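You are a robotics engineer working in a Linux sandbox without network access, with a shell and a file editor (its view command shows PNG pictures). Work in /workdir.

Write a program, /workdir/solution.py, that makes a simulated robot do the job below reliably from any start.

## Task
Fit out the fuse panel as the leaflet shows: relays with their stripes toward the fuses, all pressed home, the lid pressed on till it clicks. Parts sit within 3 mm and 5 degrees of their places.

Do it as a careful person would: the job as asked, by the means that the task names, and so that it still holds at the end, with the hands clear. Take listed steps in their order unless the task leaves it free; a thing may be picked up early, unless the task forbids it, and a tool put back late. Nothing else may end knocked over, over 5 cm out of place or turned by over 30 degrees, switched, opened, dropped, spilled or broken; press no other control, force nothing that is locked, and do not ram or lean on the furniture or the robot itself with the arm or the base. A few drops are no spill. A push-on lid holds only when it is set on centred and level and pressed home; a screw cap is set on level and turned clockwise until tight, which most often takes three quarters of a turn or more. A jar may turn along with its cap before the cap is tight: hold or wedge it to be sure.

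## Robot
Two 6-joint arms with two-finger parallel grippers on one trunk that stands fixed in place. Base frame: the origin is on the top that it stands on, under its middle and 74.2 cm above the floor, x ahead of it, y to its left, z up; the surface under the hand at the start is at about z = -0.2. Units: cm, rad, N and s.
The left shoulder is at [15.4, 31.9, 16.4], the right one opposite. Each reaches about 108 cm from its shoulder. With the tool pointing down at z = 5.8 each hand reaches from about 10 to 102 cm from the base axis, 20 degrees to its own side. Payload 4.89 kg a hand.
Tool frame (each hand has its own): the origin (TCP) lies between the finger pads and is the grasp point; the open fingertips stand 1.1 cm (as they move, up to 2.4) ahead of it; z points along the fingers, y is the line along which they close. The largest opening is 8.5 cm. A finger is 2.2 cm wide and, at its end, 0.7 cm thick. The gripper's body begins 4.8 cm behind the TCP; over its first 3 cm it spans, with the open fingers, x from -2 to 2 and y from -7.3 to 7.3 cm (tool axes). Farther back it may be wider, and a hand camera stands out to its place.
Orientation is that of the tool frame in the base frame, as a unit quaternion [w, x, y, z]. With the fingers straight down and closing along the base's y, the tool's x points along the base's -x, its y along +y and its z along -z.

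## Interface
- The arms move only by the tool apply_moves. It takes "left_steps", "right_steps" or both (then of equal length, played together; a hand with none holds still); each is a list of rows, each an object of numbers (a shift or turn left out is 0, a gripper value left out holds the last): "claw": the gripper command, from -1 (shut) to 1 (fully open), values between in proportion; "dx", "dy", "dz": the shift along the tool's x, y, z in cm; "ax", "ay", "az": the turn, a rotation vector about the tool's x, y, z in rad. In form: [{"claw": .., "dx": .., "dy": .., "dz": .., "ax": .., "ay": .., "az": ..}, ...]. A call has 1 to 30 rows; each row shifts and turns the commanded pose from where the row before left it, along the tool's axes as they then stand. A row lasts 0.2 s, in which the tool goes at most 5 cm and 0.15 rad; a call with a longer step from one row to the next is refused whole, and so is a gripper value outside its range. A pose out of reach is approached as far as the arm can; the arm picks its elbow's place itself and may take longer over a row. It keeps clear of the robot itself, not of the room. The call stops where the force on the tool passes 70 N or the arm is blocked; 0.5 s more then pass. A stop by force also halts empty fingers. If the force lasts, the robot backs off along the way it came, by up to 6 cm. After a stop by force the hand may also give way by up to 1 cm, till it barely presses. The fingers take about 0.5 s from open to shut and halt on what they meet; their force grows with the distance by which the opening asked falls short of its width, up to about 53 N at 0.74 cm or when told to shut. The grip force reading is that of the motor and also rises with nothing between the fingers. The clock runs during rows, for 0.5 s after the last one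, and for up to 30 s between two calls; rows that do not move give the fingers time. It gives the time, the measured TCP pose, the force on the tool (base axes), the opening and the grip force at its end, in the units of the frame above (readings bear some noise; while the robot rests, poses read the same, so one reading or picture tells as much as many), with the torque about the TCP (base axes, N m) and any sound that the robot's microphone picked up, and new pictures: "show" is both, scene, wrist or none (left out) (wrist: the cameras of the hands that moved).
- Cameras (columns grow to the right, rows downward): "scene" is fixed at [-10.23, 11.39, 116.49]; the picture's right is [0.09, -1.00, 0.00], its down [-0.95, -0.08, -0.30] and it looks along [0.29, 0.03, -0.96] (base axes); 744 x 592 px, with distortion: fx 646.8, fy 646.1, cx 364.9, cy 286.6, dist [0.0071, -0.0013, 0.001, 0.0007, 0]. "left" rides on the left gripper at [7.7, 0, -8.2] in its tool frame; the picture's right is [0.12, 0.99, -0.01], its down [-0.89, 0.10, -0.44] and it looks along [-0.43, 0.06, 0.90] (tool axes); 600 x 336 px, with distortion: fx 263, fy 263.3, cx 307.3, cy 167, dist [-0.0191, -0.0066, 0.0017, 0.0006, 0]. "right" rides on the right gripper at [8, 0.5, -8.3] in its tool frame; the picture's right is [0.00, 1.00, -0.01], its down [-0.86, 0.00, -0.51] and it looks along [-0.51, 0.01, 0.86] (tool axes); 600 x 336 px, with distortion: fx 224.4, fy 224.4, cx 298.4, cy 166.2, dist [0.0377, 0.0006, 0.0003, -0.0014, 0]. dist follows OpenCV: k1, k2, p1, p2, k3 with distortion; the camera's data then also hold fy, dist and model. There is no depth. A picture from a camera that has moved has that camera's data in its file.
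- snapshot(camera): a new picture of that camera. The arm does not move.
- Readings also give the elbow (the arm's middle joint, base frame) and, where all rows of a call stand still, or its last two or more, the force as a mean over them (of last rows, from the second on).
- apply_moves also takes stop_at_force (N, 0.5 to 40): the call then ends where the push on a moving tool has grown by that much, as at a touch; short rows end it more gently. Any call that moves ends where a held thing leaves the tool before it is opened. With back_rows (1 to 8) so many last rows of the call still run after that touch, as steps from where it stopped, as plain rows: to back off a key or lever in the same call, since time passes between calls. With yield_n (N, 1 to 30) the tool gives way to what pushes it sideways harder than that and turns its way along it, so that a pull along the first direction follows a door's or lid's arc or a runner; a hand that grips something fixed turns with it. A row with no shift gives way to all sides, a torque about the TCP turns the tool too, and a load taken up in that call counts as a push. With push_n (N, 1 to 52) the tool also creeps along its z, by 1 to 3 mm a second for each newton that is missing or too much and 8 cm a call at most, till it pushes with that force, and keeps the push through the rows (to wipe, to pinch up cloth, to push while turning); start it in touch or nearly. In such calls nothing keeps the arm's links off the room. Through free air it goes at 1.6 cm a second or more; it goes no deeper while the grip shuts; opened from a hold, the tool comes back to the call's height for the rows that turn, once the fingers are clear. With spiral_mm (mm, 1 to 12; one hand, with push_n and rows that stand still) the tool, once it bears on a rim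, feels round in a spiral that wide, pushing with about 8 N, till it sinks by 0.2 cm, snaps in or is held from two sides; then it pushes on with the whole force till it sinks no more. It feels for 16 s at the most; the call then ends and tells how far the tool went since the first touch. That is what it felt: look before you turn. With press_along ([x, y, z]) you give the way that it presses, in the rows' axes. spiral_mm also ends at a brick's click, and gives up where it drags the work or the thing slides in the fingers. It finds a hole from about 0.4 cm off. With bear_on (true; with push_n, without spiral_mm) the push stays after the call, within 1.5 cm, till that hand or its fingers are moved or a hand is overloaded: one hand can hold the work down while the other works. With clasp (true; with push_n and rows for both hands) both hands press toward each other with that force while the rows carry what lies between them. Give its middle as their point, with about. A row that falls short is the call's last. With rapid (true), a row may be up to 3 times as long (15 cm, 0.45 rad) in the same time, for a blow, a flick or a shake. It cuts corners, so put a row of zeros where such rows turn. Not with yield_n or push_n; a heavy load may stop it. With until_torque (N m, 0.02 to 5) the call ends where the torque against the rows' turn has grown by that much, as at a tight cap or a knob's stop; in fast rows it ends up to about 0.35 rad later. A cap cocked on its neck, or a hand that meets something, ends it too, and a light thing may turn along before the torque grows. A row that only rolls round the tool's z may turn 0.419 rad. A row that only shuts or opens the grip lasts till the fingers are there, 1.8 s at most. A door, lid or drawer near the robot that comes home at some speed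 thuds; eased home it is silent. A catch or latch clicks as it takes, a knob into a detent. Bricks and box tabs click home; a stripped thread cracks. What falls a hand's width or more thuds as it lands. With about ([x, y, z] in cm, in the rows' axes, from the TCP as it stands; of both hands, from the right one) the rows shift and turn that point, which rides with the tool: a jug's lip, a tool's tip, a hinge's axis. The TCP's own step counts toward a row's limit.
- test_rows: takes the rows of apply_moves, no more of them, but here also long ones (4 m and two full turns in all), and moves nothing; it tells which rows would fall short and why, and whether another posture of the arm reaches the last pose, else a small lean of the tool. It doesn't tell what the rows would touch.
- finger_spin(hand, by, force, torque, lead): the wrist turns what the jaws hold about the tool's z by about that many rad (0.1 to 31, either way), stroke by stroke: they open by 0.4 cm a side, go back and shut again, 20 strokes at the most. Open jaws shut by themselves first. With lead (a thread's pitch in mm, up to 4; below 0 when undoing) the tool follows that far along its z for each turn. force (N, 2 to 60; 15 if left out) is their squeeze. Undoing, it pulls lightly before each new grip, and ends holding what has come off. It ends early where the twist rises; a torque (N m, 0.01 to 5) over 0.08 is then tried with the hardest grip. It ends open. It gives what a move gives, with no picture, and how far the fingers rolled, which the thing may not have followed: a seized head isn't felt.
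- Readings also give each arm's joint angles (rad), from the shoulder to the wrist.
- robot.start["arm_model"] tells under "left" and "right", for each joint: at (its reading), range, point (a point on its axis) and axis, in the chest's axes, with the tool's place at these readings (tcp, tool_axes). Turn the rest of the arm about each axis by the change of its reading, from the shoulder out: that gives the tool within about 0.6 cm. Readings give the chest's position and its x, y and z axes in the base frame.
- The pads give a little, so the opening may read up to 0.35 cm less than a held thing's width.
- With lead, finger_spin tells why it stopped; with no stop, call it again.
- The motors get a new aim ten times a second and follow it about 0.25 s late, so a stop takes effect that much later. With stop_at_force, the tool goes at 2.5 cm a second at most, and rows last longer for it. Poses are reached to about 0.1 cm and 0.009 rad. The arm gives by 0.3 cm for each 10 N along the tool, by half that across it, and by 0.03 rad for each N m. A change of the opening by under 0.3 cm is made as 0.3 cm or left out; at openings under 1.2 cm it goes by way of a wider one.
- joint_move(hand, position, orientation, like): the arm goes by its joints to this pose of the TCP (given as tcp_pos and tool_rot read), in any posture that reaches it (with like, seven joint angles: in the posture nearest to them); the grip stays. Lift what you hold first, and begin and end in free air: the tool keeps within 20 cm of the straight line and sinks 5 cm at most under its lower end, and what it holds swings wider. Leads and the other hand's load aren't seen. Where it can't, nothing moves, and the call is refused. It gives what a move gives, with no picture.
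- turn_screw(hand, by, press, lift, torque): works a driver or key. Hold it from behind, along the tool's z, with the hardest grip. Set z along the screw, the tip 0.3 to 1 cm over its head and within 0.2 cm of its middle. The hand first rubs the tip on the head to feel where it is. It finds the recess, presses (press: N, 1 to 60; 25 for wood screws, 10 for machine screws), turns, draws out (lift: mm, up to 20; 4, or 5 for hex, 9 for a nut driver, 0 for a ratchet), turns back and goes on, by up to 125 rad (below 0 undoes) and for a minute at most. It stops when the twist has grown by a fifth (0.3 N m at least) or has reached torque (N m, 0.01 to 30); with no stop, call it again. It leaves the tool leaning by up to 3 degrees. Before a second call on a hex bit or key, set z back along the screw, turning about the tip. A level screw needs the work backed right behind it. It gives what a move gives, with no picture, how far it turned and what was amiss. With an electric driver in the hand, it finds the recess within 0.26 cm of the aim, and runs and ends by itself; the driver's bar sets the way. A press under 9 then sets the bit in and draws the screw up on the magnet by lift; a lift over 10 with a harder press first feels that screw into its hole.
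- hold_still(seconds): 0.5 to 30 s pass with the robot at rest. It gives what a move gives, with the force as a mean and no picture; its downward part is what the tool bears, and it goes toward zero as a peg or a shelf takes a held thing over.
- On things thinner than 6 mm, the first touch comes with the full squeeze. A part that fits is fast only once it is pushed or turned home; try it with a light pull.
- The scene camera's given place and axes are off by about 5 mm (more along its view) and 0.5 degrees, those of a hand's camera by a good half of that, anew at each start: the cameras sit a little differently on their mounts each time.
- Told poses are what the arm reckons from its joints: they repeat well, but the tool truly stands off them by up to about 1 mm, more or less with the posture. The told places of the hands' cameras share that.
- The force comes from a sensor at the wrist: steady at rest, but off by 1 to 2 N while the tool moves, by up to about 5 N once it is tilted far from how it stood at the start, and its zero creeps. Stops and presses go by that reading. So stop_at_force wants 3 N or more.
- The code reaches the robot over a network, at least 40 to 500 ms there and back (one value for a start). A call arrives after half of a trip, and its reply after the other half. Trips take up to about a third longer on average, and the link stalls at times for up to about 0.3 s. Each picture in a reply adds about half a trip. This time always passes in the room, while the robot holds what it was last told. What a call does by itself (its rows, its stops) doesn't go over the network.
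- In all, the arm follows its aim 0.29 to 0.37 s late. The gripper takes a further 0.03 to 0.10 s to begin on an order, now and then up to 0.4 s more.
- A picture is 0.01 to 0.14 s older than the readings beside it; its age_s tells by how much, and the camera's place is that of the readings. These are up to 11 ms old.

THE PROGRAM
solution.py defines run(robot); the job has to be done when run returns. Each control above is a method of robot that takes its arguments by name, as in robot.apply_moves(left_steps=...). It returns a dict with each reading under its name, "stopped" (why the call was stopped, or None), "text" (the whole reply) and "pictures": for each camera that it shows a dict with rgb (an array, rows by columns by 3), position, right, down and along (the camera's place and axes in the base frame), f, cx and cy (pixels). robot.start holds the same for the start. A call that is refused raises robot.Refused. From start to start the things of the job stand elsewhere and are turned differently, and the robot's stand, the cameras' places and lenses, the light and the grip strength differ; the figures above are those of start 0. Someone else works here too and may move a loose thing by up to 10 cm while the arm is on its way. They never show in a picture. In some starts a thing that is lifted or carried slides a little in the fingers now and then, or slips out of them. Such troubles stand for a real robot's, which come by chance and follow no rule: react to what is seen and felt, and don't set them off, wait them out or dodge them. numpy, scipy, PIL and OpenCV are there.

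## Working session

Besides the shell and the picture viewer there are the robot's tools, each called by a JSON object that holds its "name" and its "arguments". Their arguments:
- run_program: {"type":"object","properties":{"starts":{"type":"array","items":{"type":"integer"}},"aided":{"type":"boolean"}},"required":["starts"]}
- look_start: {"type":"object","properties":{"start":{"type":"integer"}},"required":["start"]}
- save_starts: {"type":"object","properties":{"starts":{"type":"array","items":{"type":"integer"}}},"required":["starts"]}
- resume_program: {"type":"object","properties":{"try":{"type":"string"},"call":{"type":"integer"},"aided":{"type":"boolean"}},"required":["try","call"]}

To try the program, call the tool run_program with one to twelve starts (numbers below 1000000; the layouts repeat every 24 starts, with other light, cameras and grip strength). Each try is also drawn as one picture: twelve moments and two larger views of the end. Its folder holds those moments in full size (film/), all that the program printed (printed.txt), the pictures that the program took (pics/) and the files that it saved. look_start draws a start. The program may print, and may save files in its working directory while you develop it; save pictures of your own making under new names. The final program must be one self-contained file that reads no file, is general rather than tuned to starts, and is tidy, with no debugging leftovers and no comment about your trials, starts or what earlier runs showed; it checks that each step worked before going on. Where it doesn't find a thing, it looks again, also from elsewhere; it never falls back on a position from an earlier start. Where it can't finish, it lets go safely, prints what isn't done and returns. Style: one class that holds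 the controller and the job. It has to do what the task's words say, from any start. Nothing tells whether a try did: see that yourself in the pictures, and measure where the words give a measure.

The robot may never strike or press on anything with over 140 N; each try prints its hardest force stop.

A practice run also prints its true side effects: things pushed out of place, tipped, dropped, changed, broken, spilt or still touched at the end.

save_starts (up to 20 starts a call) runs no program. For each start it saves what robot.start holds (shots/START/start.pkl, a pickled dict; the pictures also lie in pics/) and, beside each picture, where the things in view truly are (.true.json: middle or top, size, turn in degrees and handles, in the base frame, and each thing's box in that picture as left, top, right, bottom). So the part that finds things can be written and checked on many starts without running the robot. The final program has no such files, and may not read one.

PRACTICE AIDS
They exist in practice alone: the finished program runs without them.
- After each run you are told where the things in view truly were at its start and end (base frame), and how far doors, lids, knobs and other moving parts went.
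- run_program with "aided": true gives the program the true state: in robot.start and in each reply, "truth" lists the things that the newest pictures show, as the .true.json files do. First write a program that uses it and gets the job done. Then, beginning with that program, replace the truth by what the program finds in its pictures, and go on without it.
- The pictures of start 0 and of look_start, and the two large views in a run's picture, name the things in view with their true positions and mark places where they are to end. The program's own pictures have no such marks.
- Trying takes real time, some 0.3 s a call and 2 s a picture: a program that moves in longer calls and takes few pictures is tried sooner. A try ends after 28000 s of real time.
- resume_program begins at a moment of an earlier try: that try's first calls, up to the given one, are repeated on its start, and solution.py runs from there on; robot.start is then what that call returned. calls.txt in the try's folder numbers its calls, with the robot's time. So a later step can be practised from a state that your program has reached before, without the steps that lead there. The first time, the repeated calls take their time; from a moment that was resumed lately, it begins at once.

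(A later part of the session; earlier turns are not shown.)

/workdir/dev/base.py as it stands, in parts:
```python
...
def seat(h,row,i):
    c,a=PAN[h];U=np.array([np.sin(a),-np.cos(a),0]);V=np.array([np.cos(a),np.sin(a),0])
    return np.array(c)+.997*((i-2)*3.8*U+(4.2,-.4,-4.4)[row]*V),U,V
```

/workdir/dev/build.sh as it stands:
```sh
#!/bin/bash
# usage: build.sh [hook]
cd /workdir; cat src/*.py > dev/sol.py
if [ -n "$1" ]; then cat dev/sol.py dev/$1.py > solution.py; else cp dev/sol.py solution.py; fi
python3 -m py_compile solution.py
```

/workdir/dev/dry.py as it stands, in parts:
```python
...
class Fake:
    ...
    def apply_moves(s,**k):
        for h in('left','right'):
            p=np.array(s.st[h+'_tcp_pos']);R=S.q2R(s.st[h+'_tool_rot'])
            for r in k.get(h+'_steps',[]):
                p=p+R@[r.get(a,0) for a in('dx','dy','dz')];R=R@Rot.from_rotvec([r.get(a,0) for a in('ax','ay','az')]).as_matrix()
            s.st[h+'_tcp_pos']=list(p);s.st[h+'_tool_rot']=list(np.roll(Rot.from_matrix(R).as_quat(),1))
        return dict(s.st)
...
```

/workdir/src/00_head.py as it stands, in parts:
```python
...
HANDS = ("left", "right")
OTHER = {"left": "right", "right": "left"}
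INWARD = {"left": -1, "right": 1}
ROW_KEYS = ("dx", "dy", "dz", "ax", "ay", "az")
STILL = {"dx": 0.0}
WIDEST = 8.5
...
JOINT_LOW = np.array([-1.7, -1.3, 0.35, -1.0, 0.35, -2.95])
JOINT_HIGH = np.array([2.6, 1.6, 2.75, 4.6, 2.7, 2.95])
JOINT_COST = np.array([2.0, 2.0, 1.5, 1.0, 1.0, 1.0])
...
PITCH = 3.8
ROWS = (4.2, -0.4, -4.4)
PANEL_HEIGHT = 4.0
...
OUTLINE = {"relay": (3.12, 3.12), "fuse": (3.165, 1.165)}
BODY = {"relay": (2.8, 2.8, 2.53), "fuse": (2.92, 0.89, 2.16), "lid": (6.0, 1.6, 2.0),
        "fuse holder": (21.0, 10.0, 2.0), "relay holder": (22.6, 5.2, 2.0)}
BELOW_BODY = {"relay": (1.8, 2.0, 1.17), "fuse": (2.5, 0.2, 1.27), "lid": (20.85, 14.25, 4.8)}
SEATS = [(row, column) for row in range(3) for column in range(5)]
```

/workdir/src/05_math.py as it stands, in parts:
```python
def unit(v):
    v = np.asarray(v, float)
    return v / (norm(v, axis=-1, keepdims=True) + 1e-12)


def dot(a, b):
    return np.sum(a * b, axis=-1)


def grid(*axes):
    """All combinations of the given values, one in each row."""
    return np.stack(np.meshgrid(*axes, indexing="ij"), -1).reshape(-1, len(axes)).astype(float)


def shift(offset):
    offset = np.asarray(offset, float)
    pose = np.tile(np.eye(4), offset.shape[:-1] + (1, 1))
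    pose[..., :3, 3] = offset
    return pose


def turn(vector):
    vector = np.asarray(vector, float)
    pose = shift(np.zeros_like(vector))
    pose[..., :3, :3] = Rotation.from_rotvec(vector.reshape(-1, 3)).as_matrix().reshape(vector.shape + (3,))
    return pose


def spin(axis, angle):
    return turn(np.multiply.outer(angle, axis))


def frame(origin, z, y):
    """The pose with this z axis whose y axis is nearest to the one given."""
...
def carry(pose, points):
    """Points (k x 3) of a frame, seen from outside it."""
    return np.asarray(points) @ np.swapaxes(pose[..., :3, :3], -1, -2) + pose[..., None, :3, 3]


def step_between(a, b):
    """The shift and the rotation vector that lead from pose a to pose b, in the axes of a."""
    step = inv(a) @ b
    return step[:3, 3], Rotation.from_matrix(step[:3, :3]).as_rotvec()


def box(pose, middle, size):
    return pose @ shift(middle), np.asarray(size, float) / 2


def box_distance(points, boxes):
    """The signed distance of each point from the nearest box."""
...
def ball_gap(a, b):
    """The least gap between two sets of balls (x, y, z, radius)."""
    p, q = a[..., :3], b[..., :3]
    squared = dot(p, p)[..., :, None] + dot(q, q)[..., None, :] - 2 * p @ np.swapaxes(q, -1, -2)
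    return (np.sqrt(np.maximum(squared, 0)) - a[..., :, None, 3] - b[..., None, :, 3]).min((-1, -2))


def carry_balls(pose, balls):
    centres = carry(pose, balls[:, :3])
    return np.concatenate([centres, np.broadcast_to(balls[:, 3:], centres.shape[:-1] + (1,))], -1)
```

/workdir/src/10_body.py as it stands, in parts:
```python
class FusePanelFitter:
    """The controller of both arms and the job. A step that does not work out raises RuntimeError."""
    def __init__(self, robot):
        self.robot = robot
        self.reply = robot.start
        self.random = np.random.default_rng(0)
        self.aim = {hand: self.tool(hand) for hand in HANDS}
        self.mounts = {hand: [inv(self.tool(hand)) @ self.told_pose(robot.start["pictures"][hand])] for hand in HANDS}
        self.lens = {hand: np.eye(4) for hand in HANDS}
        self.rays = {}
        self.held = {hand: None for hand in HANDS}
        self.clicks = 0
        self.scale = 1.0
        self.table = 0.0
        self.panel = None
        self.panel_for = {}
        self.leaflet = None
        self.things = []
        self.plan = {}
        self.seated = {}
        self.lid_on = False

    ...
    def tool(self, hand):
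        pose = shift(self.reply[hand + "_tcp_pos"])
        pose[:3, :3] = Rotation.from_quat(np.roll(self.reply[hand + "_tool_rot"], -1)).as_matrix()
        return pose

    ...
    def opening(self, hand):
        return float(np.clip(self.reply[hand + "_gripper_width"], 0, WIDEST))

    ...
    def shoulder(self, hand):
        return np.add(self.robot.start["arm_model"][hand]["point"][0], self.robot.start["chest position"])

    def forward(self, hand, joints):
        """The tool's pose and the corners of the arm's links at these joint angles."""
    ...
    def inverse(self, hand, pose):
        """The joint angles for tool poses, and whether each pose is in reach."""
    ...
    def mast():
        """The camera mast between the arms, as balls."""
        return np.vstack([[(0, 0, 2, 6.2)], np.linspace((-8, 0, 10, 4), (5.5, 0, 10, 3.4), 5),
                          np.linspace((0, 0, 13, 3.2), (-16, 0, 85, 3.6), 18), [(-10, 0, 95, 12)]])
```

View /workdir/tmp/a.png

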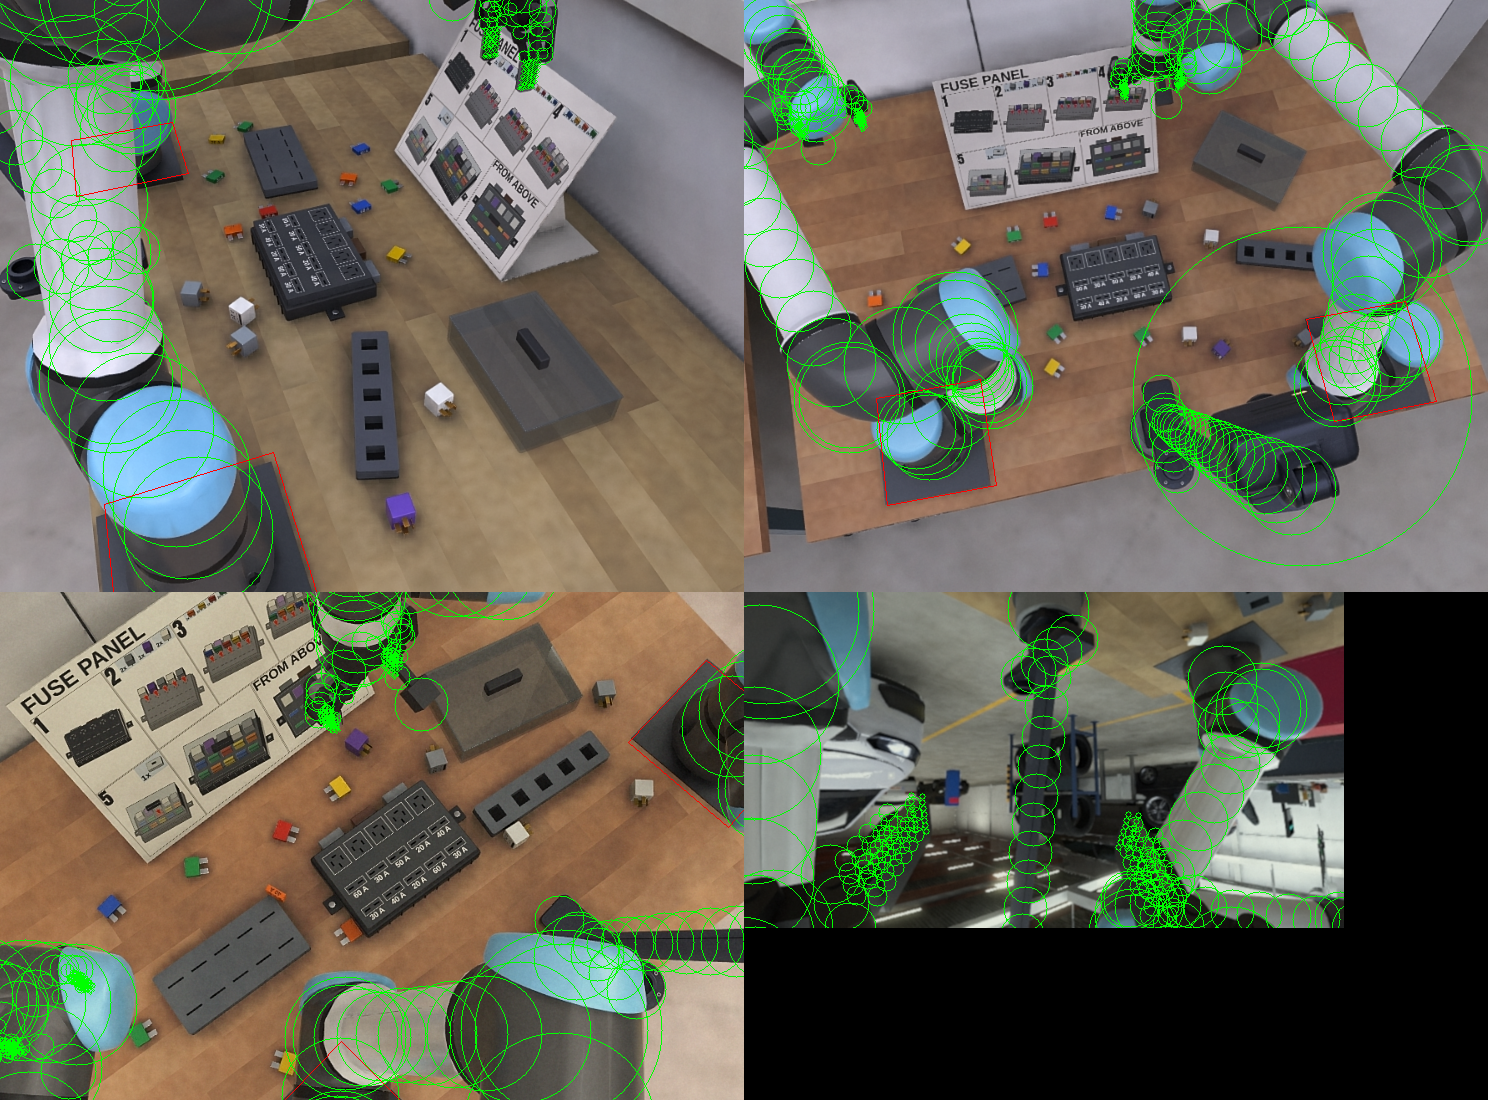

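```bash
cd /workdir && sed -i 's/np.linspace((-8, 0, 10, 4), (5.5, 0, 10, 3.4), 5)/np.linspace((-8, 0, 11, 4), (5.5, 0, 11, 3.6), 5)/' src/10_body.py && cat > src/20_motion.py <<'EOF'

    # ------------------------------------------------------------------ what is in the way

    def boxes_of(self, thing, pose=None):
        pose = thing.pose if pose is None else pose
        body = np.multiply(BODY[thing.kind], self.scale)
        boxes = [box(pose, body * Z / 2, body)]
        if thing.kind in BELOW_BODY:
            below = np.multiply(BELOW_BODY[thing.kind], self.scale)
            boxes.append(box(pose, (body + below / 2) * Z, below))
        return boxes

    def panel_boxes(self):
        """The socket block, its base, the screwed ears and the connectors at the back."""
        shapes = [((0, 0, -2), (20, 13.4, 4)), ((0, -0.1, -2.7), (21, 14.6, 2.6)), ((0, 0, -3.7), (25.8, 2.4, 0.6))]
        shapes += [((u, 7.9, -2.75), (3.7, 1.6, 1.9)) for u in (-5.7, 0, 5.7)]
        return [box(self.panel, *np.multiply(shape, self.scale)) for shape in shapes]

    def fixtures(self):
        boxes = [box(shift(self.shoulder(hand) * (1, 1, 0)), -Z, (20, 20, 2)) for hand in HANDS]
        if self.panel is not None:
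            boxes += self.panel_boxes()
        if self.leaflet is not None:
            width, height = self.leaflet.size
            boxes.append(box(self.leaflet.pose, (0, height / 2, -10), (width, height, 20)))
        return boxes

    def obstacles(self, skip=None):
        loose = [thing for thing in self.things if thing is not skip]
        return self.fixtures() + [piece for thing in loose for piece in self.boxes_of(thing)]

    def clearance(self, hand, joints, opening=None, hand_too=True):
        """Room to spare between an arm and everything but the other arm's moving links."""
        arm = self.body(hand, joints, opening)
        links = np.concatenate([arm.forearm, arm.knuckle, arm.wrist], -2)
        end = np.concatenate([arm.wrist, arm.hand], -2)
        column = [(*(self.shoulder(OTHER[hand]) - drop * Z), 7.5) for drop in (0, 6, 11)]
        boxes = self.obstacles()
        if self.panel is not None:
            boxes.append(box(self.panel, (0, 100, 0), (400, 118, 400)))  # the wall behind the bench

        def from_room(balls, floor):
            return (np.minimum(box_distance(balls[..., :3], boxes), balls[..., 2] - floor) - balls[..., 3]).min(-1)

        gaps = [from_room(links, self.table + 3) - 2,
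                ball_gap(arm.all, np.vstack([self.mast(), column])) - 1,
                ball_gap(np.concatenate([arm.knuckle, end], -2), arm.root) - 1.5,
                ball_gap(end, arm.forearm) - 0.5, ball_gap(arm.hand, arm.knuckle) - 0.5]
        if hand_too:
            gaps.append(from_room(arm.hand, self.table + self.headroom) - 1)
            if self.held[hand] is not None:
                load = carry_balls(arm.tool, self.load_balls(self.held[hand]))
                x, y = arm.tool[..., 0, 3], arm.tool[..., 1, 3]
                gaps += [from_room(load, self.table + 3) - 0.5, ball_gap(load, arm.root), ball_gap(load, self.mast()),
                         x, 62 - np.abs(y)]  # a load stays over the bench
        return np.min(gaps, 0)

    def load_balls(self, thing):
        if thing.kind == "lid":
            balls = grid(np.linspace(-8.5, 8.5, 6), np.linspace(-5.3, 5.3, 4), [4.4], [2.7])
        else:
            balls = np.array([(0, 0, 1.8, 2.1)])
        return carry_balls(thing.grip, balls * self.scale)

    def arm_balls(self, hand):
        arm = self.body(hand, self.joints(hand))
        if self.held[hand] is None:
            return arm.all
        return np.vstack([arm.all, carry_balls(arm.tool, self.load_balls(self.held[hand]))])

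    # ------------------------------------------------------------------ moving

    def play(self, hand, rows, **options):
        """Send rows to an arm; tells why it stopped, if it did."""
        for first in range(0, len(rows), 30):
            self.reply = self.robot.apply_moves(**{hand + "_steps": rows[first:first + 30]}, **options)
            self.clicks += any(sound in str(self.reply.get("heard")) for sound in ("snap", "click"))
            if self.reply["stopped"]:
                self.aim = {side: self.tool(side) for side in HANDS}
                break
        return self.reply["stopped"]

    @staticmethod
    def rows_through(poses):
        return [dict(zip(ROW_KEYS, np.concatenate(step_between(a, b)).tolist())) for a, b in zip(poses, poses[1:])]

    def follow(self, hand, poses, opening=None, pressing=False, **options):
        """Move through poses that lie a row apart. Unless it is meant to press, the hand has to arrive."""
        rows = self.rows_through([self.aim[hand], *poses]) + [STILL]
        if opening is not None:
            rows[0]["claw"] = 2 * opening / WIDEST - 1
        self.aim[hand] = poses[-1]
        stopped = self.play(hand, rows, **options)
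        if not pressing:
            off, twist = map(norm, step_between(self.tool(hand), poses[-1]))
            if off > 0.2 or twist > 0.02:
                self.aim[hand] = self.tool(hand)
            if stopped or off > 2.5 or twist > 0.15:
                raise RuntimeError(f"the {hand} hand did not arrive: {stopped or 'it fell short'}")
        return stopped

    def line(self, hand, goal, stride=3.0, **options):
        offset, twist = step_between(self.aim[hand], goal)
        share = np.linspace(0, 1, int(max(norm(offset) / stride, norm(twist) / 0.12)) + 2)[1:, None]
        return self.follow(hand, list(self.aim[hand] @ shift(share * offset) @ turn(share * twist)), **options)

    def settle(self, hand, goal):
        """Make up for what the hand stands off its goal."""
        for _ in range(2):
            offset, twist = step_between(self.tool(hand), goal)
            if norm(offset) < 0.06 and norm(twist) < 0.009:
                break
            self.aim[hand] = self.tool(hand)
            self.line(hand, goal)

    def jaws(self, hand, opening):
        self.play(hand, [{"claw": 2 * opening / WIDEST - 1}])
        return self.opening(hand)

    def route(self, hand, goal, opening):
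        """Joint angles of the corners of a clear way to the goal, or None."""
        start = self.inverse(hand, self.aim[hand])[0]
        other = self.arm_balls(OTHER[hand])
        sweep = np.array([60, 60, 50, 28, 25, 11])

        def spare(joints):
            return np.minimum(self.clearance(hand, joints, opening), ball_gap(self.body(hand, joints, opening).all, other) - 2)

        ends = np.array([start, goal])
        owed = np.minimum(spare(ends), 0) - 0.2

        def free(a, b):
            way = np.linspace(a, b, int(np.abs(b - a) @ sweep / 2) + 2)
            allowed = np.minimum((owed + 0.05 * np.abs(way[:, None] - ends) @ sweep).min(1), 0)
            return all(np.all(spare(way[::stride]) >= allowed[::stride]) for stride in (6, 1))

        if free(start, goal):
            return [start, goal]
        vias = start + self.random.uniform(0, 1, (1200, 1)) * (goal - start)
        vias += self.random.normal(size=vias.shape) * np.geomspace(0.05, 1, len(vias))[:, None] / JOINT_COST
        vias = vias[np.all((vias > JOINT_LOW) & (vias < JOINT_HIGH), 1)]
        vias = vias[self.inverse(hand, self.forward(hand, vias)[0])[1] & (spare(vias) > 0.3)]
        vias = vias[np.argsort(self.effort(start, vias) + self.effort(goal, vias))]
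        firsts, lasts = [], []
        for via in np.vstack([vias[:40], vias[40::5]]):
            leaves, arrives = free(start, via), free(via, goal)
            if leaves and arrives:
                return [start, via, goal]
            pairs = [(via, last) for last in lasts[-3:] if leaves] + [(first, via) for first in firsts[-3:] if arrives]
            for pair in pairs:
                if free(*pair):
                    return [start, *pair, goal]
            firsts += [via] * leaves
            lasts += [via] * arrives
        return None

    @staticmethod
    def effort(a, b):
        return norm((b - a) * JOINT_COST, axis=-1)

    def drive(self, hand, corners, opening=None):
        """Play a way in joint space as rows."""
        way = np.vstack([np.linspace(a, b, int(np.abs(b - a).sum() / 0.015) + 2) for a, b in zip(corners, corners[1:])])
        poses = self.forward(hand, way)[0]
        stride = 4.0 if self.held[hand] is None else 2.8
        kept, last = [], 0
        for i in range(1, len(way)):
            offset, twist = step_between(poses[last], poses[i])
            if norm(offset) > stride - 0.5 or norm(twist) > 0.13 or np.abs(way[i] - way[last]).max() > 0.17 or i == len(way) - 1:
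                kept.append(poses[i])
                last = i
        self.follow(hand, kept, opening)

    def make_room(self, hand, space, gap):
        """Swing an arm to the nearest resting posture that leaves the given balls clear."""
        now = self.joints(hand)
        rests = np.array([(pan, lift, elbow, lift + elbow, np.pi / 2, now[5]) for pan in np.arange(-1.6, 2.5, 0.1)
                          for lift, elbow in ((-0.3, 2.1), (-0.5, 2.0), (-0.35, 1.45))])
        gaps = ball_gap(self.body(hand, rests).all, space)
        cost = self.effort(now, rests) + 2 * np.maximum(gap - gaps, 0) + 100 * (self.clearance(hand, rests) < 0)
        for rest in rests[np.argsort(cost)[:4]]:
            corners = self.route(hand, rest, self.opening(hand))
            if corners:
                return self.drive(hand, corners)
        raise RuntimeError(f"the {hand} arm finds no way to stand aside")

    def travel(self, hand, goal, opening=None, space=np.empty((0, 4))):
        """Take an arm to these joint angles; the other arm gives way, also out of the further space named."""
        other = OTHER[hand]
        widest = max(opening or 0, self.opening(hand))
        needed = np.vstack([self.body(hand, goal, widest).all, space])
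        corners = self.route(hand, goal, widest) if ball_gap(needed, self.arm_balls(other)) > 2.5 else None
        for gap in (5, 15):
            if corners is None:
                swept = self.body(hand, np.linspace(self.joints(hand), goal, 6), widest).all.reshape(-1, 4)
                self.make_room(other, np.vstack([needed, swept - (0, 0, 0, 2)]), gap)
                corners = self.route(hand, goal, widest)
        if corners is None:
            raise RuntimeError(f"the {hand} arm finds no clear way")
        self.drive(hand, corners, opening)
EOF
sed -i 's/        self.table = 0.0/        self.table = 0.0\n        self.headroom = 30.0/' src/10_body.py
cat > src/30_camera.py <<'EOF'

    # ------------------------------------------------------------------ cameras

    @staticmethod
    def told_pose(picture):
        return frame(picture["position"], picture["along"], picture["down"])

    def mount(self, hand):
        """The told place of a hand's camera in its tool frame."""
        mean = np.mean(self.mounts[hand], 0)
        return frame(mean[:3, 3], mean[:3, 2], mean[:3, 1])

    def look(self, hand):
        """A new picture of a hand's camera, with the distance at which the robot itself blocks each ray."""
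        picture = self.robot.snapshot(camera=hand)["pictures"][hand]
        told = self.told_pose(picture)
        self.mounts[hand].append(inv(self.tool(hand)) @ told)
        if hand not in self.rays:
            height, width = picture["rgb"].shape[:2]
            matrix = np.array([[picture["f"], 0, picture["cx"]], [0, picture["fy"], picture["cy"]], [0, 0, 1]])
            flat = cv2.undistortPoints(grid(range(height), range(width))[:, None, ::-1].copy(), matrix, np.array(picture["dist"]))
            self.rays[hand] = unit(np.insert(flat.reshape(height, width, 2), 2, 1, -1)).astype(np.float32)
        view = Item(hand=hand, picture=picture, told=told, pose=told @ self.lens[hand], tool=told @ inv(self.mount(hand)),
                    tone=self.tone(cv2.GaussianBlur(picture["rgb"].astype(np.float32), (0, 0), 0.7)))
        rays = self.rays[hand][1::3, 1::3]
        depth = np.full(rays.shape[:2], 999, np.float32)
        balls = np.vstack([self.mast()] + [self.body(side, self.joints(side), fine=True).all for side in HANDS])
        for *centre, radius in carry_balls(inv(view.pose), balls):
            if norm(centre) > radius + 2.5:
                along = rays @ np.float32(centre)
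                hit = (along > 0) & (np.dot(centre, centre) - along ** 2 < (1.1 * radius + 0.1) ** 2)
                depth[hit] = np.minimum(depth[hit], along[hit])
        view.robot = cv2.resize(depth, view.tone.shape[1::-1], interpolation=cv2.INTER_NEAREST)
        return view

    @staticmethod
    def tone(rgb):
        """Colours as log brightness, log red over green and log blue over green."""
        red, green, blue = np.moveaxis(np.log(np.asarray(rgb, np.float32) + 15), -1, 0)
        return np.stack([(red + green + blue) / 3, red - green, blue - green], -1)

    @staticmethod
    def project(view, points):
        """Pixel columns and rows of points; those out of the lens's field come out far off the picture."""
        local = (points - view.pose[:3, 3]) @ view.pose[:3, :3]
        depth = np.maximum(local[..., 2], 1e-3)
        x, y = local[..., 0] / depth, local[..., 1] / depth
        picture = view.picture
        k1, k2, p1, p2, k3 = picture["dist"]
        r = np.minimum(x * x + y * y, 4)
        gain = 1 + r * (k1 + r * (k2 + r * k3)) + 2 * np.clip(p1 * y + p2 * x, -0.1, 0.1)
        return np.stack([(x * gain + p2 * r) * picture["f"] + picture["cx"],
                         (y * gain + p1 * r) * picture["fy"] + picture["cy"]], -1)

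    @staticmethod
    def sample(image, pixels):
        """An image's values at any array of pixel places; zero off the picture."""
        flat = np.clip(pixels, -9, 9999).reshape(-1, 2).astype(np.float32)
        places = np.pad(flat, ((0, -len(flat) % 1024), (0, 0))).reshape(-1, 1024, 2)
        values = cv2.remap(image, places, None, cv2.INTER_LINEAR).reshape((-1,) + image.shape[2:])
        return values[:len(flat)].reshape(pixels.shape[:-1] + image.shape[2:])

    def in_sight(self, view, points, depth=None):
        """Which points are in the picture and not hidden, by the robot or by what a depth image holds."""
        pixels = np.rint(self.project(view, points))
        inside = np.all((pixels > 2) & (pixels < np.subtract(view.robot.shape[::-1], 3)), -1)
        return inside & (self.sample(view.robot if depth is None else depth, pixels) > norm(points - view.pose[:3, 3], axis=-1) - 0.2)

    @staticmethod
    def ray_depth(eye, rays, boxes):
        """How far rays from one point go until they meet a box."""
        depth = np.full(rays.shape[:-1], 999, np.float32)
        for pose, half in boxes:
            origin, slope = (eye - pose[:3, 3]) @ pose[:3, :3], 1 / (rays @ pose[:3, :3] + 1e-9)
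            enter, leave = (-origin * slope - half * np.abs(slope)).max(-1), (-origin * slope + half * np.abs(slope)).min(-1)
            depth = np.where((enter < leave) & (leave > 0), np.minimum(depth, enter), depth)
        return depth.astype(np.float32)

    def look_at(self, target, side, distance, hands=HANDS, down=None, loyalty=6.0):
        """Take a picture of a point from about the given side and distance; down sets the picture's turn."""
        target = np.asarray(target, float)
        sides = unit(np.vstack([[side], unit(side) + self.random.normal(size=(70, 3)) * np.linspace(0.05, 0.6, 70)[:, None]]))
        sides = sides[sides[:, 2] > 0.35]
        eyes = target + sides * distance * np.append(1, self.random.uniform(1, 1.25, len(sides) - 1))[:, None]
        lengths = norm(eyes - target, axis=1)
        blocked = self.ray_depth(target, sides, [b for b in self.obstacles() if box_distance(target, [b]) > 0.9]) < lengths
        sight = np.insert(np.linspace(eyes, target, 12, axis=1)[:, 1:], 3, 1.5, -1)
        angles = np.arange(0, 2 * np.pi, np.pi / 8)
        downs = np.stack([np.cos(angles), np.sin(angles), 0 * angles], -1)
        best = []
        for hand in hands:
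            gaze = frame(self.mount(hand)[:3, 3], (-0.27, 0, 1), -X)
            joints, reached = self.inverse(hand, frame(eyes[:, None], -sides[:, None], downs) @ inv(gaze))
            arm = self.body(hand, joints, WIDEST)
            shaded = np.minimum(ball_gap(arm.root, sight[:, None]), ball_gap(sight, self.mast())[:, None]) < 0
            cost = loyalty * (norm(sides - unit(side), axis=1) + lengths / distance)[:, None] + 20 * (blocked[:, None] | shaded)
            cost += self.effort(self.joints(hand), joints) + 1.5 * (ball_gap(arm.all, self.arm_balls(OTHER[hand])) < 2.5)
            if down is not None:
                cost += loyalty * norm(downs - down, axis=1)
            cost[~reached | (self.clearance(hand, joints, WIDEST) < 0.3)] = np.inf
            i, j = np.unravel_index(cost.argmin(), cost.shape)
            best.append((cost[i, j], hand, joints[i, j], sight[i]))
        cost, hand, joints, sight = min(best, key=lambda option: option[0])
        if cost == np.inf:
            raise RuntimeError("no camera can be brought to look there")
        self.travel(hand, joints, WIDEST, sight)
        return self.look(hand)
EOF
cat > src/40_panel.py <<'EOF'

    # ------------------------------------------------------------------ the panel

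    @staticmethod
    def seat_kind(seat):
        return "fuse" if seat[0] else "relay"

    def seat_pose(self, seat, hand=None):
        """The pose of a part that is pressed home in this seat, as the given hand reckons it."""
        row, column = seat
        head = np.array([(column - 2) * PITCH, ROWS[row], BODY[self.seat_kind(seat)][2]]) * self.scale
        return self.panel_for.get(hand, self.panel) @ frame(head, -Z, Y)

    def outline_points(self):
        """Points on the white outlines of the sockets at scale 1, and the direction across the line at each."""
        points, across = [], []
        for row, column in SEATS:
            width, height = OUTLINE[self.seat_kind((row, column))]
            middle = np.array([(column - 2) * PITCH, ROWS[row], 0])
            for side, share in product((-0.5, 0.5), (-0.25, 0.25)):
                points += [middle + (share * width, side * height, 0), middle + (side * width, share * (height - 1), 0)]
                across += [Y, X]
        return np.array(points), np.array(across)

    def climb(self, score, start, spread, rounds=14, count=150):
        """Maximise a score over parameter rows by drawing ever closer round the best ones."""
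        best, spread = np.array(start, float), np.array(spread, float)
        for _ in range(rounds):
            trials = best + self.random.normal(size=(count, len(best))) * spread
            trials[0] = best
            elite = trials[np.argsort(-score(trials))[:count // 12]]
            spread = 0.45 * spread + 0.45 * np.sqrt(np.mean((elite - best) ** 2, 0))
            best = np.average(elite, 0, np.linspace(1, 0.1, len(elite)) ** 2)
        return best, float(score(best[None])[0])

    @staticmethod
    def upright(place):
        """Poses from rows that begin with x, y, z and a turn about the vertical."""
        return shift(place[..., :3]) @ spin(Z, place[..., 3])

    def outline_score(self, view, blur):
        """A score for rows of x, y, z, turn and scale: how well the outlines meet bright lines in the picture."""
        points, _ = self.outline_points()
        blank = np.array([((column - 2) * PITCH + u, v, 0) for column in range(5) for u in (-0.5, 0.5) for v in (4.7, 3.7, 1.4, -3)])
        grey = view.picture["rgb"].mean(-1).astype(np.float32)
        lines = cv2.morphologyEx(np.log(grey + 15), cv2.MORPH_TOPHAT, np.ones((5, 5)))
        lines = cv2.GaussianBlur(np.minimum(lines, 0.4), (0, 0), blur)

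        def score(rows):
            place = self.upright(rows)
            on, off = (self.sample(lines, self.project(view, carry(place, p * rows[:, 4, None, None]))) for p in (points, blank))
            return on.mean(1) - off.mean(1)
        return score

    def find_panel(self, view):
        """The panel's rough pose from a wide picture, or None."""
        rows = grid(np.arange(15, 48, 0.7), np.arange(-25, 25, 0.7), [self.table + 3.5], np.arange(-2.3, -0.8, 0.08), [0.96])
        coarse, fine = self.outline_score(view, 2), self.outline_score(view, 1)
        scores = np.concatenate([coarse(batch) for batch in np.array_split(rows, 20)])
        fits = [self.climb(fine, rows[i], (0.3, 0.3, 0, 0.03, 0.03)) for i in np.argsort(-scores)[:8]]
        row, quality = max(fits, key=lambda fit: fit[1])
        return self.upright(row) if quality > 0.05 else None

    def measure_outlines(self, view, row):
        """Where the outlines cross the picture: which were seen, a pixel on each, and its normal there."""
        points, across = self.outline_points()
        along = np.cross(Z, across)
        offsets = np.arange(-0.36, 0.361, 0.02)

        def pixels(local):
            return self.project(view, carry(self.upright(row), local * row[4]))

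        strips = points[:, None, None] + offsets[:, None, None] * across[:, None, None] + np.linspace(-0.3, 0.3, 9)[:, None] * along[:, None, None]
        profile = self.sample(view.picture["rgb"].mean(-1).astype(np.float32), pixels(strips)).mean(-1)
        ridge = profile[:, 10:-10] - np.maximum(profile[:, :-20], profile[:, 20:])
        window = ridge.argmax(1)[:, None] + np.arange(21)
        peak = np.take_along_axis(profile, window, 1)
        weight = np.maximum(peak - peak.max(1, keepdims=True) + ridge.max(1, keepdims=True) / 2, 1e-6)
        found = points + np.average(offsets[window], 1, weight)[:, None] * across
        normal = unit(pixels(found + 0.1 * along) - pixels(found))[:, ::-1] * (1, -1)
        seen = (ridge.max(1) > 10) & self.in_sight(view, carry(self.upright(row), points * row[4]))
        return seen, pixels(found), normal

    def calibrate(self, hand, views):
        """Fit the panel's pose and size, and the true place of this hand's camera, to pictures of the outlines."""
        points, _ = self.outline_points()
        guess = np.r_[self.panel[:3, 3], np.arctan2(self.panel[1, 0], self.panel[0, 0]), self.scale]
        marks = []
        for view in views:
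            rows = guess + grid(*[np.arange(-1.5, 1.6, 0.25)] * 2, [0], [0], np.arange(-0.12, 0.13, 0.03))
            row = rows[self.outline_score(view, 2.5)(rows).argmax()]
            marks.append(self.measure_outlines(view, self.climb(self.outline_score(view, 1), row, (0.15, 0.15, 0, 0.015, 0.02))[0]))

        def misfit(values):
            world = carry(self.upright(values), points * values[4])
            lens = shift(values[5:8]) @ turn(values[8:])
            errors = [dot(self.project(Item(picture=view.picture, pose=view.told @ lens), world) - pixel, normal)[seen]
                      for view, (seen, pixel, normal) in zip(views, marks)]
            return np.concatenate(errors + [values[5:8], values[8:] * 60])

        fit = least_squares(misfit, np.r_[guess, np.zeros(6)], loss="soft_l1", f_scale=0.3, x_scale="jac")
        if np.median(np.abs(fit.fun)) > 0.4 or len(fit.fun) < 50 * len(views):
            raise RuntimeError("the pictures of the panel do not agree")
        self.lens[hand] = shift(fit.x[5:8]) @ turn(fit.x[8:])
        self.panel_for[hand] = self.upright(fit.x)
        share = 1 / len(self.panel_for)
        both = guess + share * (fit.x[:5] - guess)
        self.panel, self.scale = self.upright(both), both[4]
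        self.table = both[2] - PANEL_HEIGHT * self.scale

    def study_panel(self, hand):
        """Look at the panel from several sides with one hand, and calibrate on it."""
        right, back, _, middle = self.panel[:3].T
        toward = INWARD[hand] * right
        stations = [(Z + 0.27 * toward, -toward, 17), (Z - 0.6 * back, back, 18), (Z + 0.2 * back, back, 27), (Z - 0.27 * toward, toward, 17)]
        views = [self.look_at(middle - down, side, distance, [hand], down, loyalty=30) for side, down, distance in stations]
        self.calibrate(hand, views)
        return views
EOF
cat > dev/collect.py <<'EOF'


def run(robot):
    import pickle, time
    J = FusePanelFitter(robot); rec = []; truth = {}; t0 = time.time()
    snap = robot.snapshot
    class R:
        start = robot.start; Refused = robot.Refused; apply_moves = robot.apply_moves; test_rows = robot.test_rows
        @staticmethod
        def snapshot(camera):
            o = snap(camera=camera)
            for t in o.get('truth', []): truth[(t['name'], tuple(t['centre']))] = t
            rec.append(dict(tag=tag, hand=camera, picture=o['pictures'][camera], truth=o.get('truth'), reply={k: v for k, v in J.reply.items() if k not in ('pictures', 'truth', 'text')}))
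            return o
    J.robot = R
    try:
        for h in HANDS:
            g = J.aim[h].copy(); g[2, 3] = 38; J.line(h, g)
        tag = 'wide'
        v = J.look_at((42, 0, 0), (-0.35, 0, 1), 48, ['right'], X, 30)
        J.panel = J.find_panel(v); J.scale = 0.96
        v = J.look_at((55, 0, 10), (-0.8, 0, 1), 48, ['right'], X, 30)
        t = [t for t in truth.values() if 'leaflet' in t['name']][0]
        T = shift(np.r_[t['centre'][:2], t['foot_top_z'][0]]) @ spin(Z, np.radians(t['yaw'])) @ shift((0, -t['size'][1] / 2, 0)) @ spin(X, np.radians(56))
        J.leaflet = Item(pose=T, size=(t['size'][0], t['size'][2] / .82)); J.headroom = 7.5
        tag = 'cal'; J.study_panel('right')
        tag = 'leaf'; J.look_at(carry(T, [[.33 * t['size'][0], 7, 0]])[0], T[:3, 2], 19, ['right'], X, 20)
        J.look_at(carry(T, [[-.05 * t['size'][0], 7, 0]])[0], T[:3, 2], 19, ['right'], X, 20)
        for h in ('right', 'left'):
            if h == 'left':
                tag = 'cal'; J.study_panel(h)
            s = -INWARD[h]; tag = 'survey'
            for x, y, side in ((15, 10, (.4, 0, 1)), (43, 12, (-.3, 0, 1)), (47, 38, (-.2, 0, 1)), (27, 42, (.5, 0, 1)), (14, -28, (.3, .3, 1)), (36, -28, (0, .2, 1))):
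                J.look_at((x, s * y, 0), np.multiply(side, (1, s, 1)), 31, [h], X, 10)
        print(J.scale, J.table, [np.round(P[:3, 3], 2) for P in J.panel_for.values()], time.time() - t0)
        parts = [t for t in truth.values() if t['name'] in ('blade fuse', 'cube relay')]
        boxes = J.fixtures() + [box(shift(t['centre']) @ spin(Z, np.radians(t['yaw'])), (0, 0, 0), t['size']) for t in truth.values() if 'holder' in t['name'] or 'lid' in t['name']]
        parts.sort(key=lambda t: box_distance(np.array(t['centre']), boxes) - 10 * (t['tilt'] != 90))
        for t in [t for t in parts if 'fuse' in t['name']][:3] + [t for t in parts if 'relay' in t['name']][:3] + [t for t in truth.values() if 'lid' in t['name']][:1]:
            a = J.random.uniform(0, 6.3); d = np.array([np.cos(a), np.sin(a), 0]); tag = ('close', t['name'], tuple(t['centre']))
            v = J.look_at(t['centre'], Z + .7 * d, 19)
            J.look_at(t['centre'], Z - .7 * d, 19, [v.hand])
    finally:
        for r in rec: r['picture'] = dict(r['picture'], rgb=cv2.imencode('.png', r['picture']['rgb'])[1])
        pickle.dump(dict(rec=rec, truth=list(truth.values()), start={k: v for k, v in robot.start.items()}), open('rec.pkl', 'wb'))
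        print(len(truth), time.time() - t0)
EOF
dev/build.sh collect; df -h /workdir | tail -1
```

```text
/dev/vda        252G  1.7G   80G   3% /
```

{"name": "run_program", "arguments": {"starts": [24], "aided": true}}

```text
start 24: the program ran to its end; ended at 157 s after 80 calls; force stops 0; side effects: none; picture: runs/010_start24/film.png
truly, at the start (base frame, cm): blade fuse middle [19.5, 40.2, 0.3], turned -63.0 degrees; blade fuse middle [43.0, 6.1, 0.3], turned -10.0 degrees; blade fuse middle [49.4, 29.4, 0.3], turned 141.0 degrees; blade fuse middle [36.9, 51.4, 0.3], turned 166.0 degrees; blade fuse middle [37.2, 24.2, 2.2], turned 14.0 degrees; blade fuse middle [26.1, 20.8, 0.3], turned -10.0 degrees; blade fuse middle [43.6, 16.3, 0.3], turned 116.0 degrees; blade fuse middle [53.6, 42.6, 0.3], turned 92.0 degrees; cube relay middle [8.8, -25.6, 1.2], turned 131.0 degrees; cube relay middle [18.1, -7.9, 1.2], turned -174.0 degrees; cube relay middle [45.4, -1.4, 1.2], turned -173.0 degrees; cube relay middle [35.5, -7.9, 1.2], turned -29.0 degrees; cube relay middle [23.6, -34.3, 1.2], turned 140.0 degrees; panel lid middle [35.5, -22.6, 3.2], turned 70.0 degrees; fuse holder middle [34.8, 35.7, 0.8], turned -99.0 degrees; fuse panel leaflet middle [62.6, 11.2, 13.8], turned -97.0 degrees
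truly, at the end (base frame, cm): blade fuse middle [19.5, 40.2, 0.3], turned -63.0 degrees; blade fuse middle [43.0, 6.1, 0.3], turned -10.0 degrees; blade fuse middle [49.4, 29.4, 0.3], turned 141.0 degrees; blade fuse middle [36.9, 51.4, 0.3], turned 166.0 degrees; blade fuse middle [37.2, 24.2, 2.2], turned 14.0 degrees; blade fuse middle [26.1, 20.8, 0.3], turned -10.0 degrees; blade fuse middle [43.6, 16.3, 0.3], turned 116.0 degrees; blade fuse middle [53.6, 42.6, 0.3], turned 92.0 degrees; blade fuse middle [19.5, 27.6, 0.3], turned 22.0 degrees; cube relay middle [8.8, -25.6, 1.2], turned 131.0 degrees; cube relay middle [18.1, -7.9, 1.2], turned -174.0 degrees; cube relay middle [45.4, -1.4, 1.2], turned -173.0 degrees; cube relay middle [35.5, -7.9, 1.2], turned -29.0 degrees; cube relay middle [23.6, -34.3, 1.2], turned 140.0 degrees; panel lid middle [35.5, -22.6, 3.2], turned 70.0 degrees; relay holder middle [21.0, -16.4, 0.8], turned -101.0 degrees
0.9954766823739711 -0.14583950419308334 [array([28.8 ,  7.81,  3.89]), array([28.81,  7.82,  3.79])] 54.28494477272034
19 90.39413022994995
```

```bash
cd /workdir; ls; ls src dev runs; wc -l src/*.py
```

```text
__pycache__
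dev
pics
runs
shots
solution.py
src
start0
tmp
dev:
ba0.py
base.py
build.sh
collect.py
dry.py
kin.py
mont.py
sol.py
vis.py

runs:
004_start0
006_start0
007_start0
008_start0
009_start0
010_start24

src:
00_head.py
05_math.py
10_body.py
20_motion.py
30_camera.py
40_panel.py
   38 src/00_head.py
   77 src/05_math.py
  125 src/10_body.py
  200 src/20_motion.py
  107 src/30_camera.py
  118 src/40_panel.py
  665 total
```

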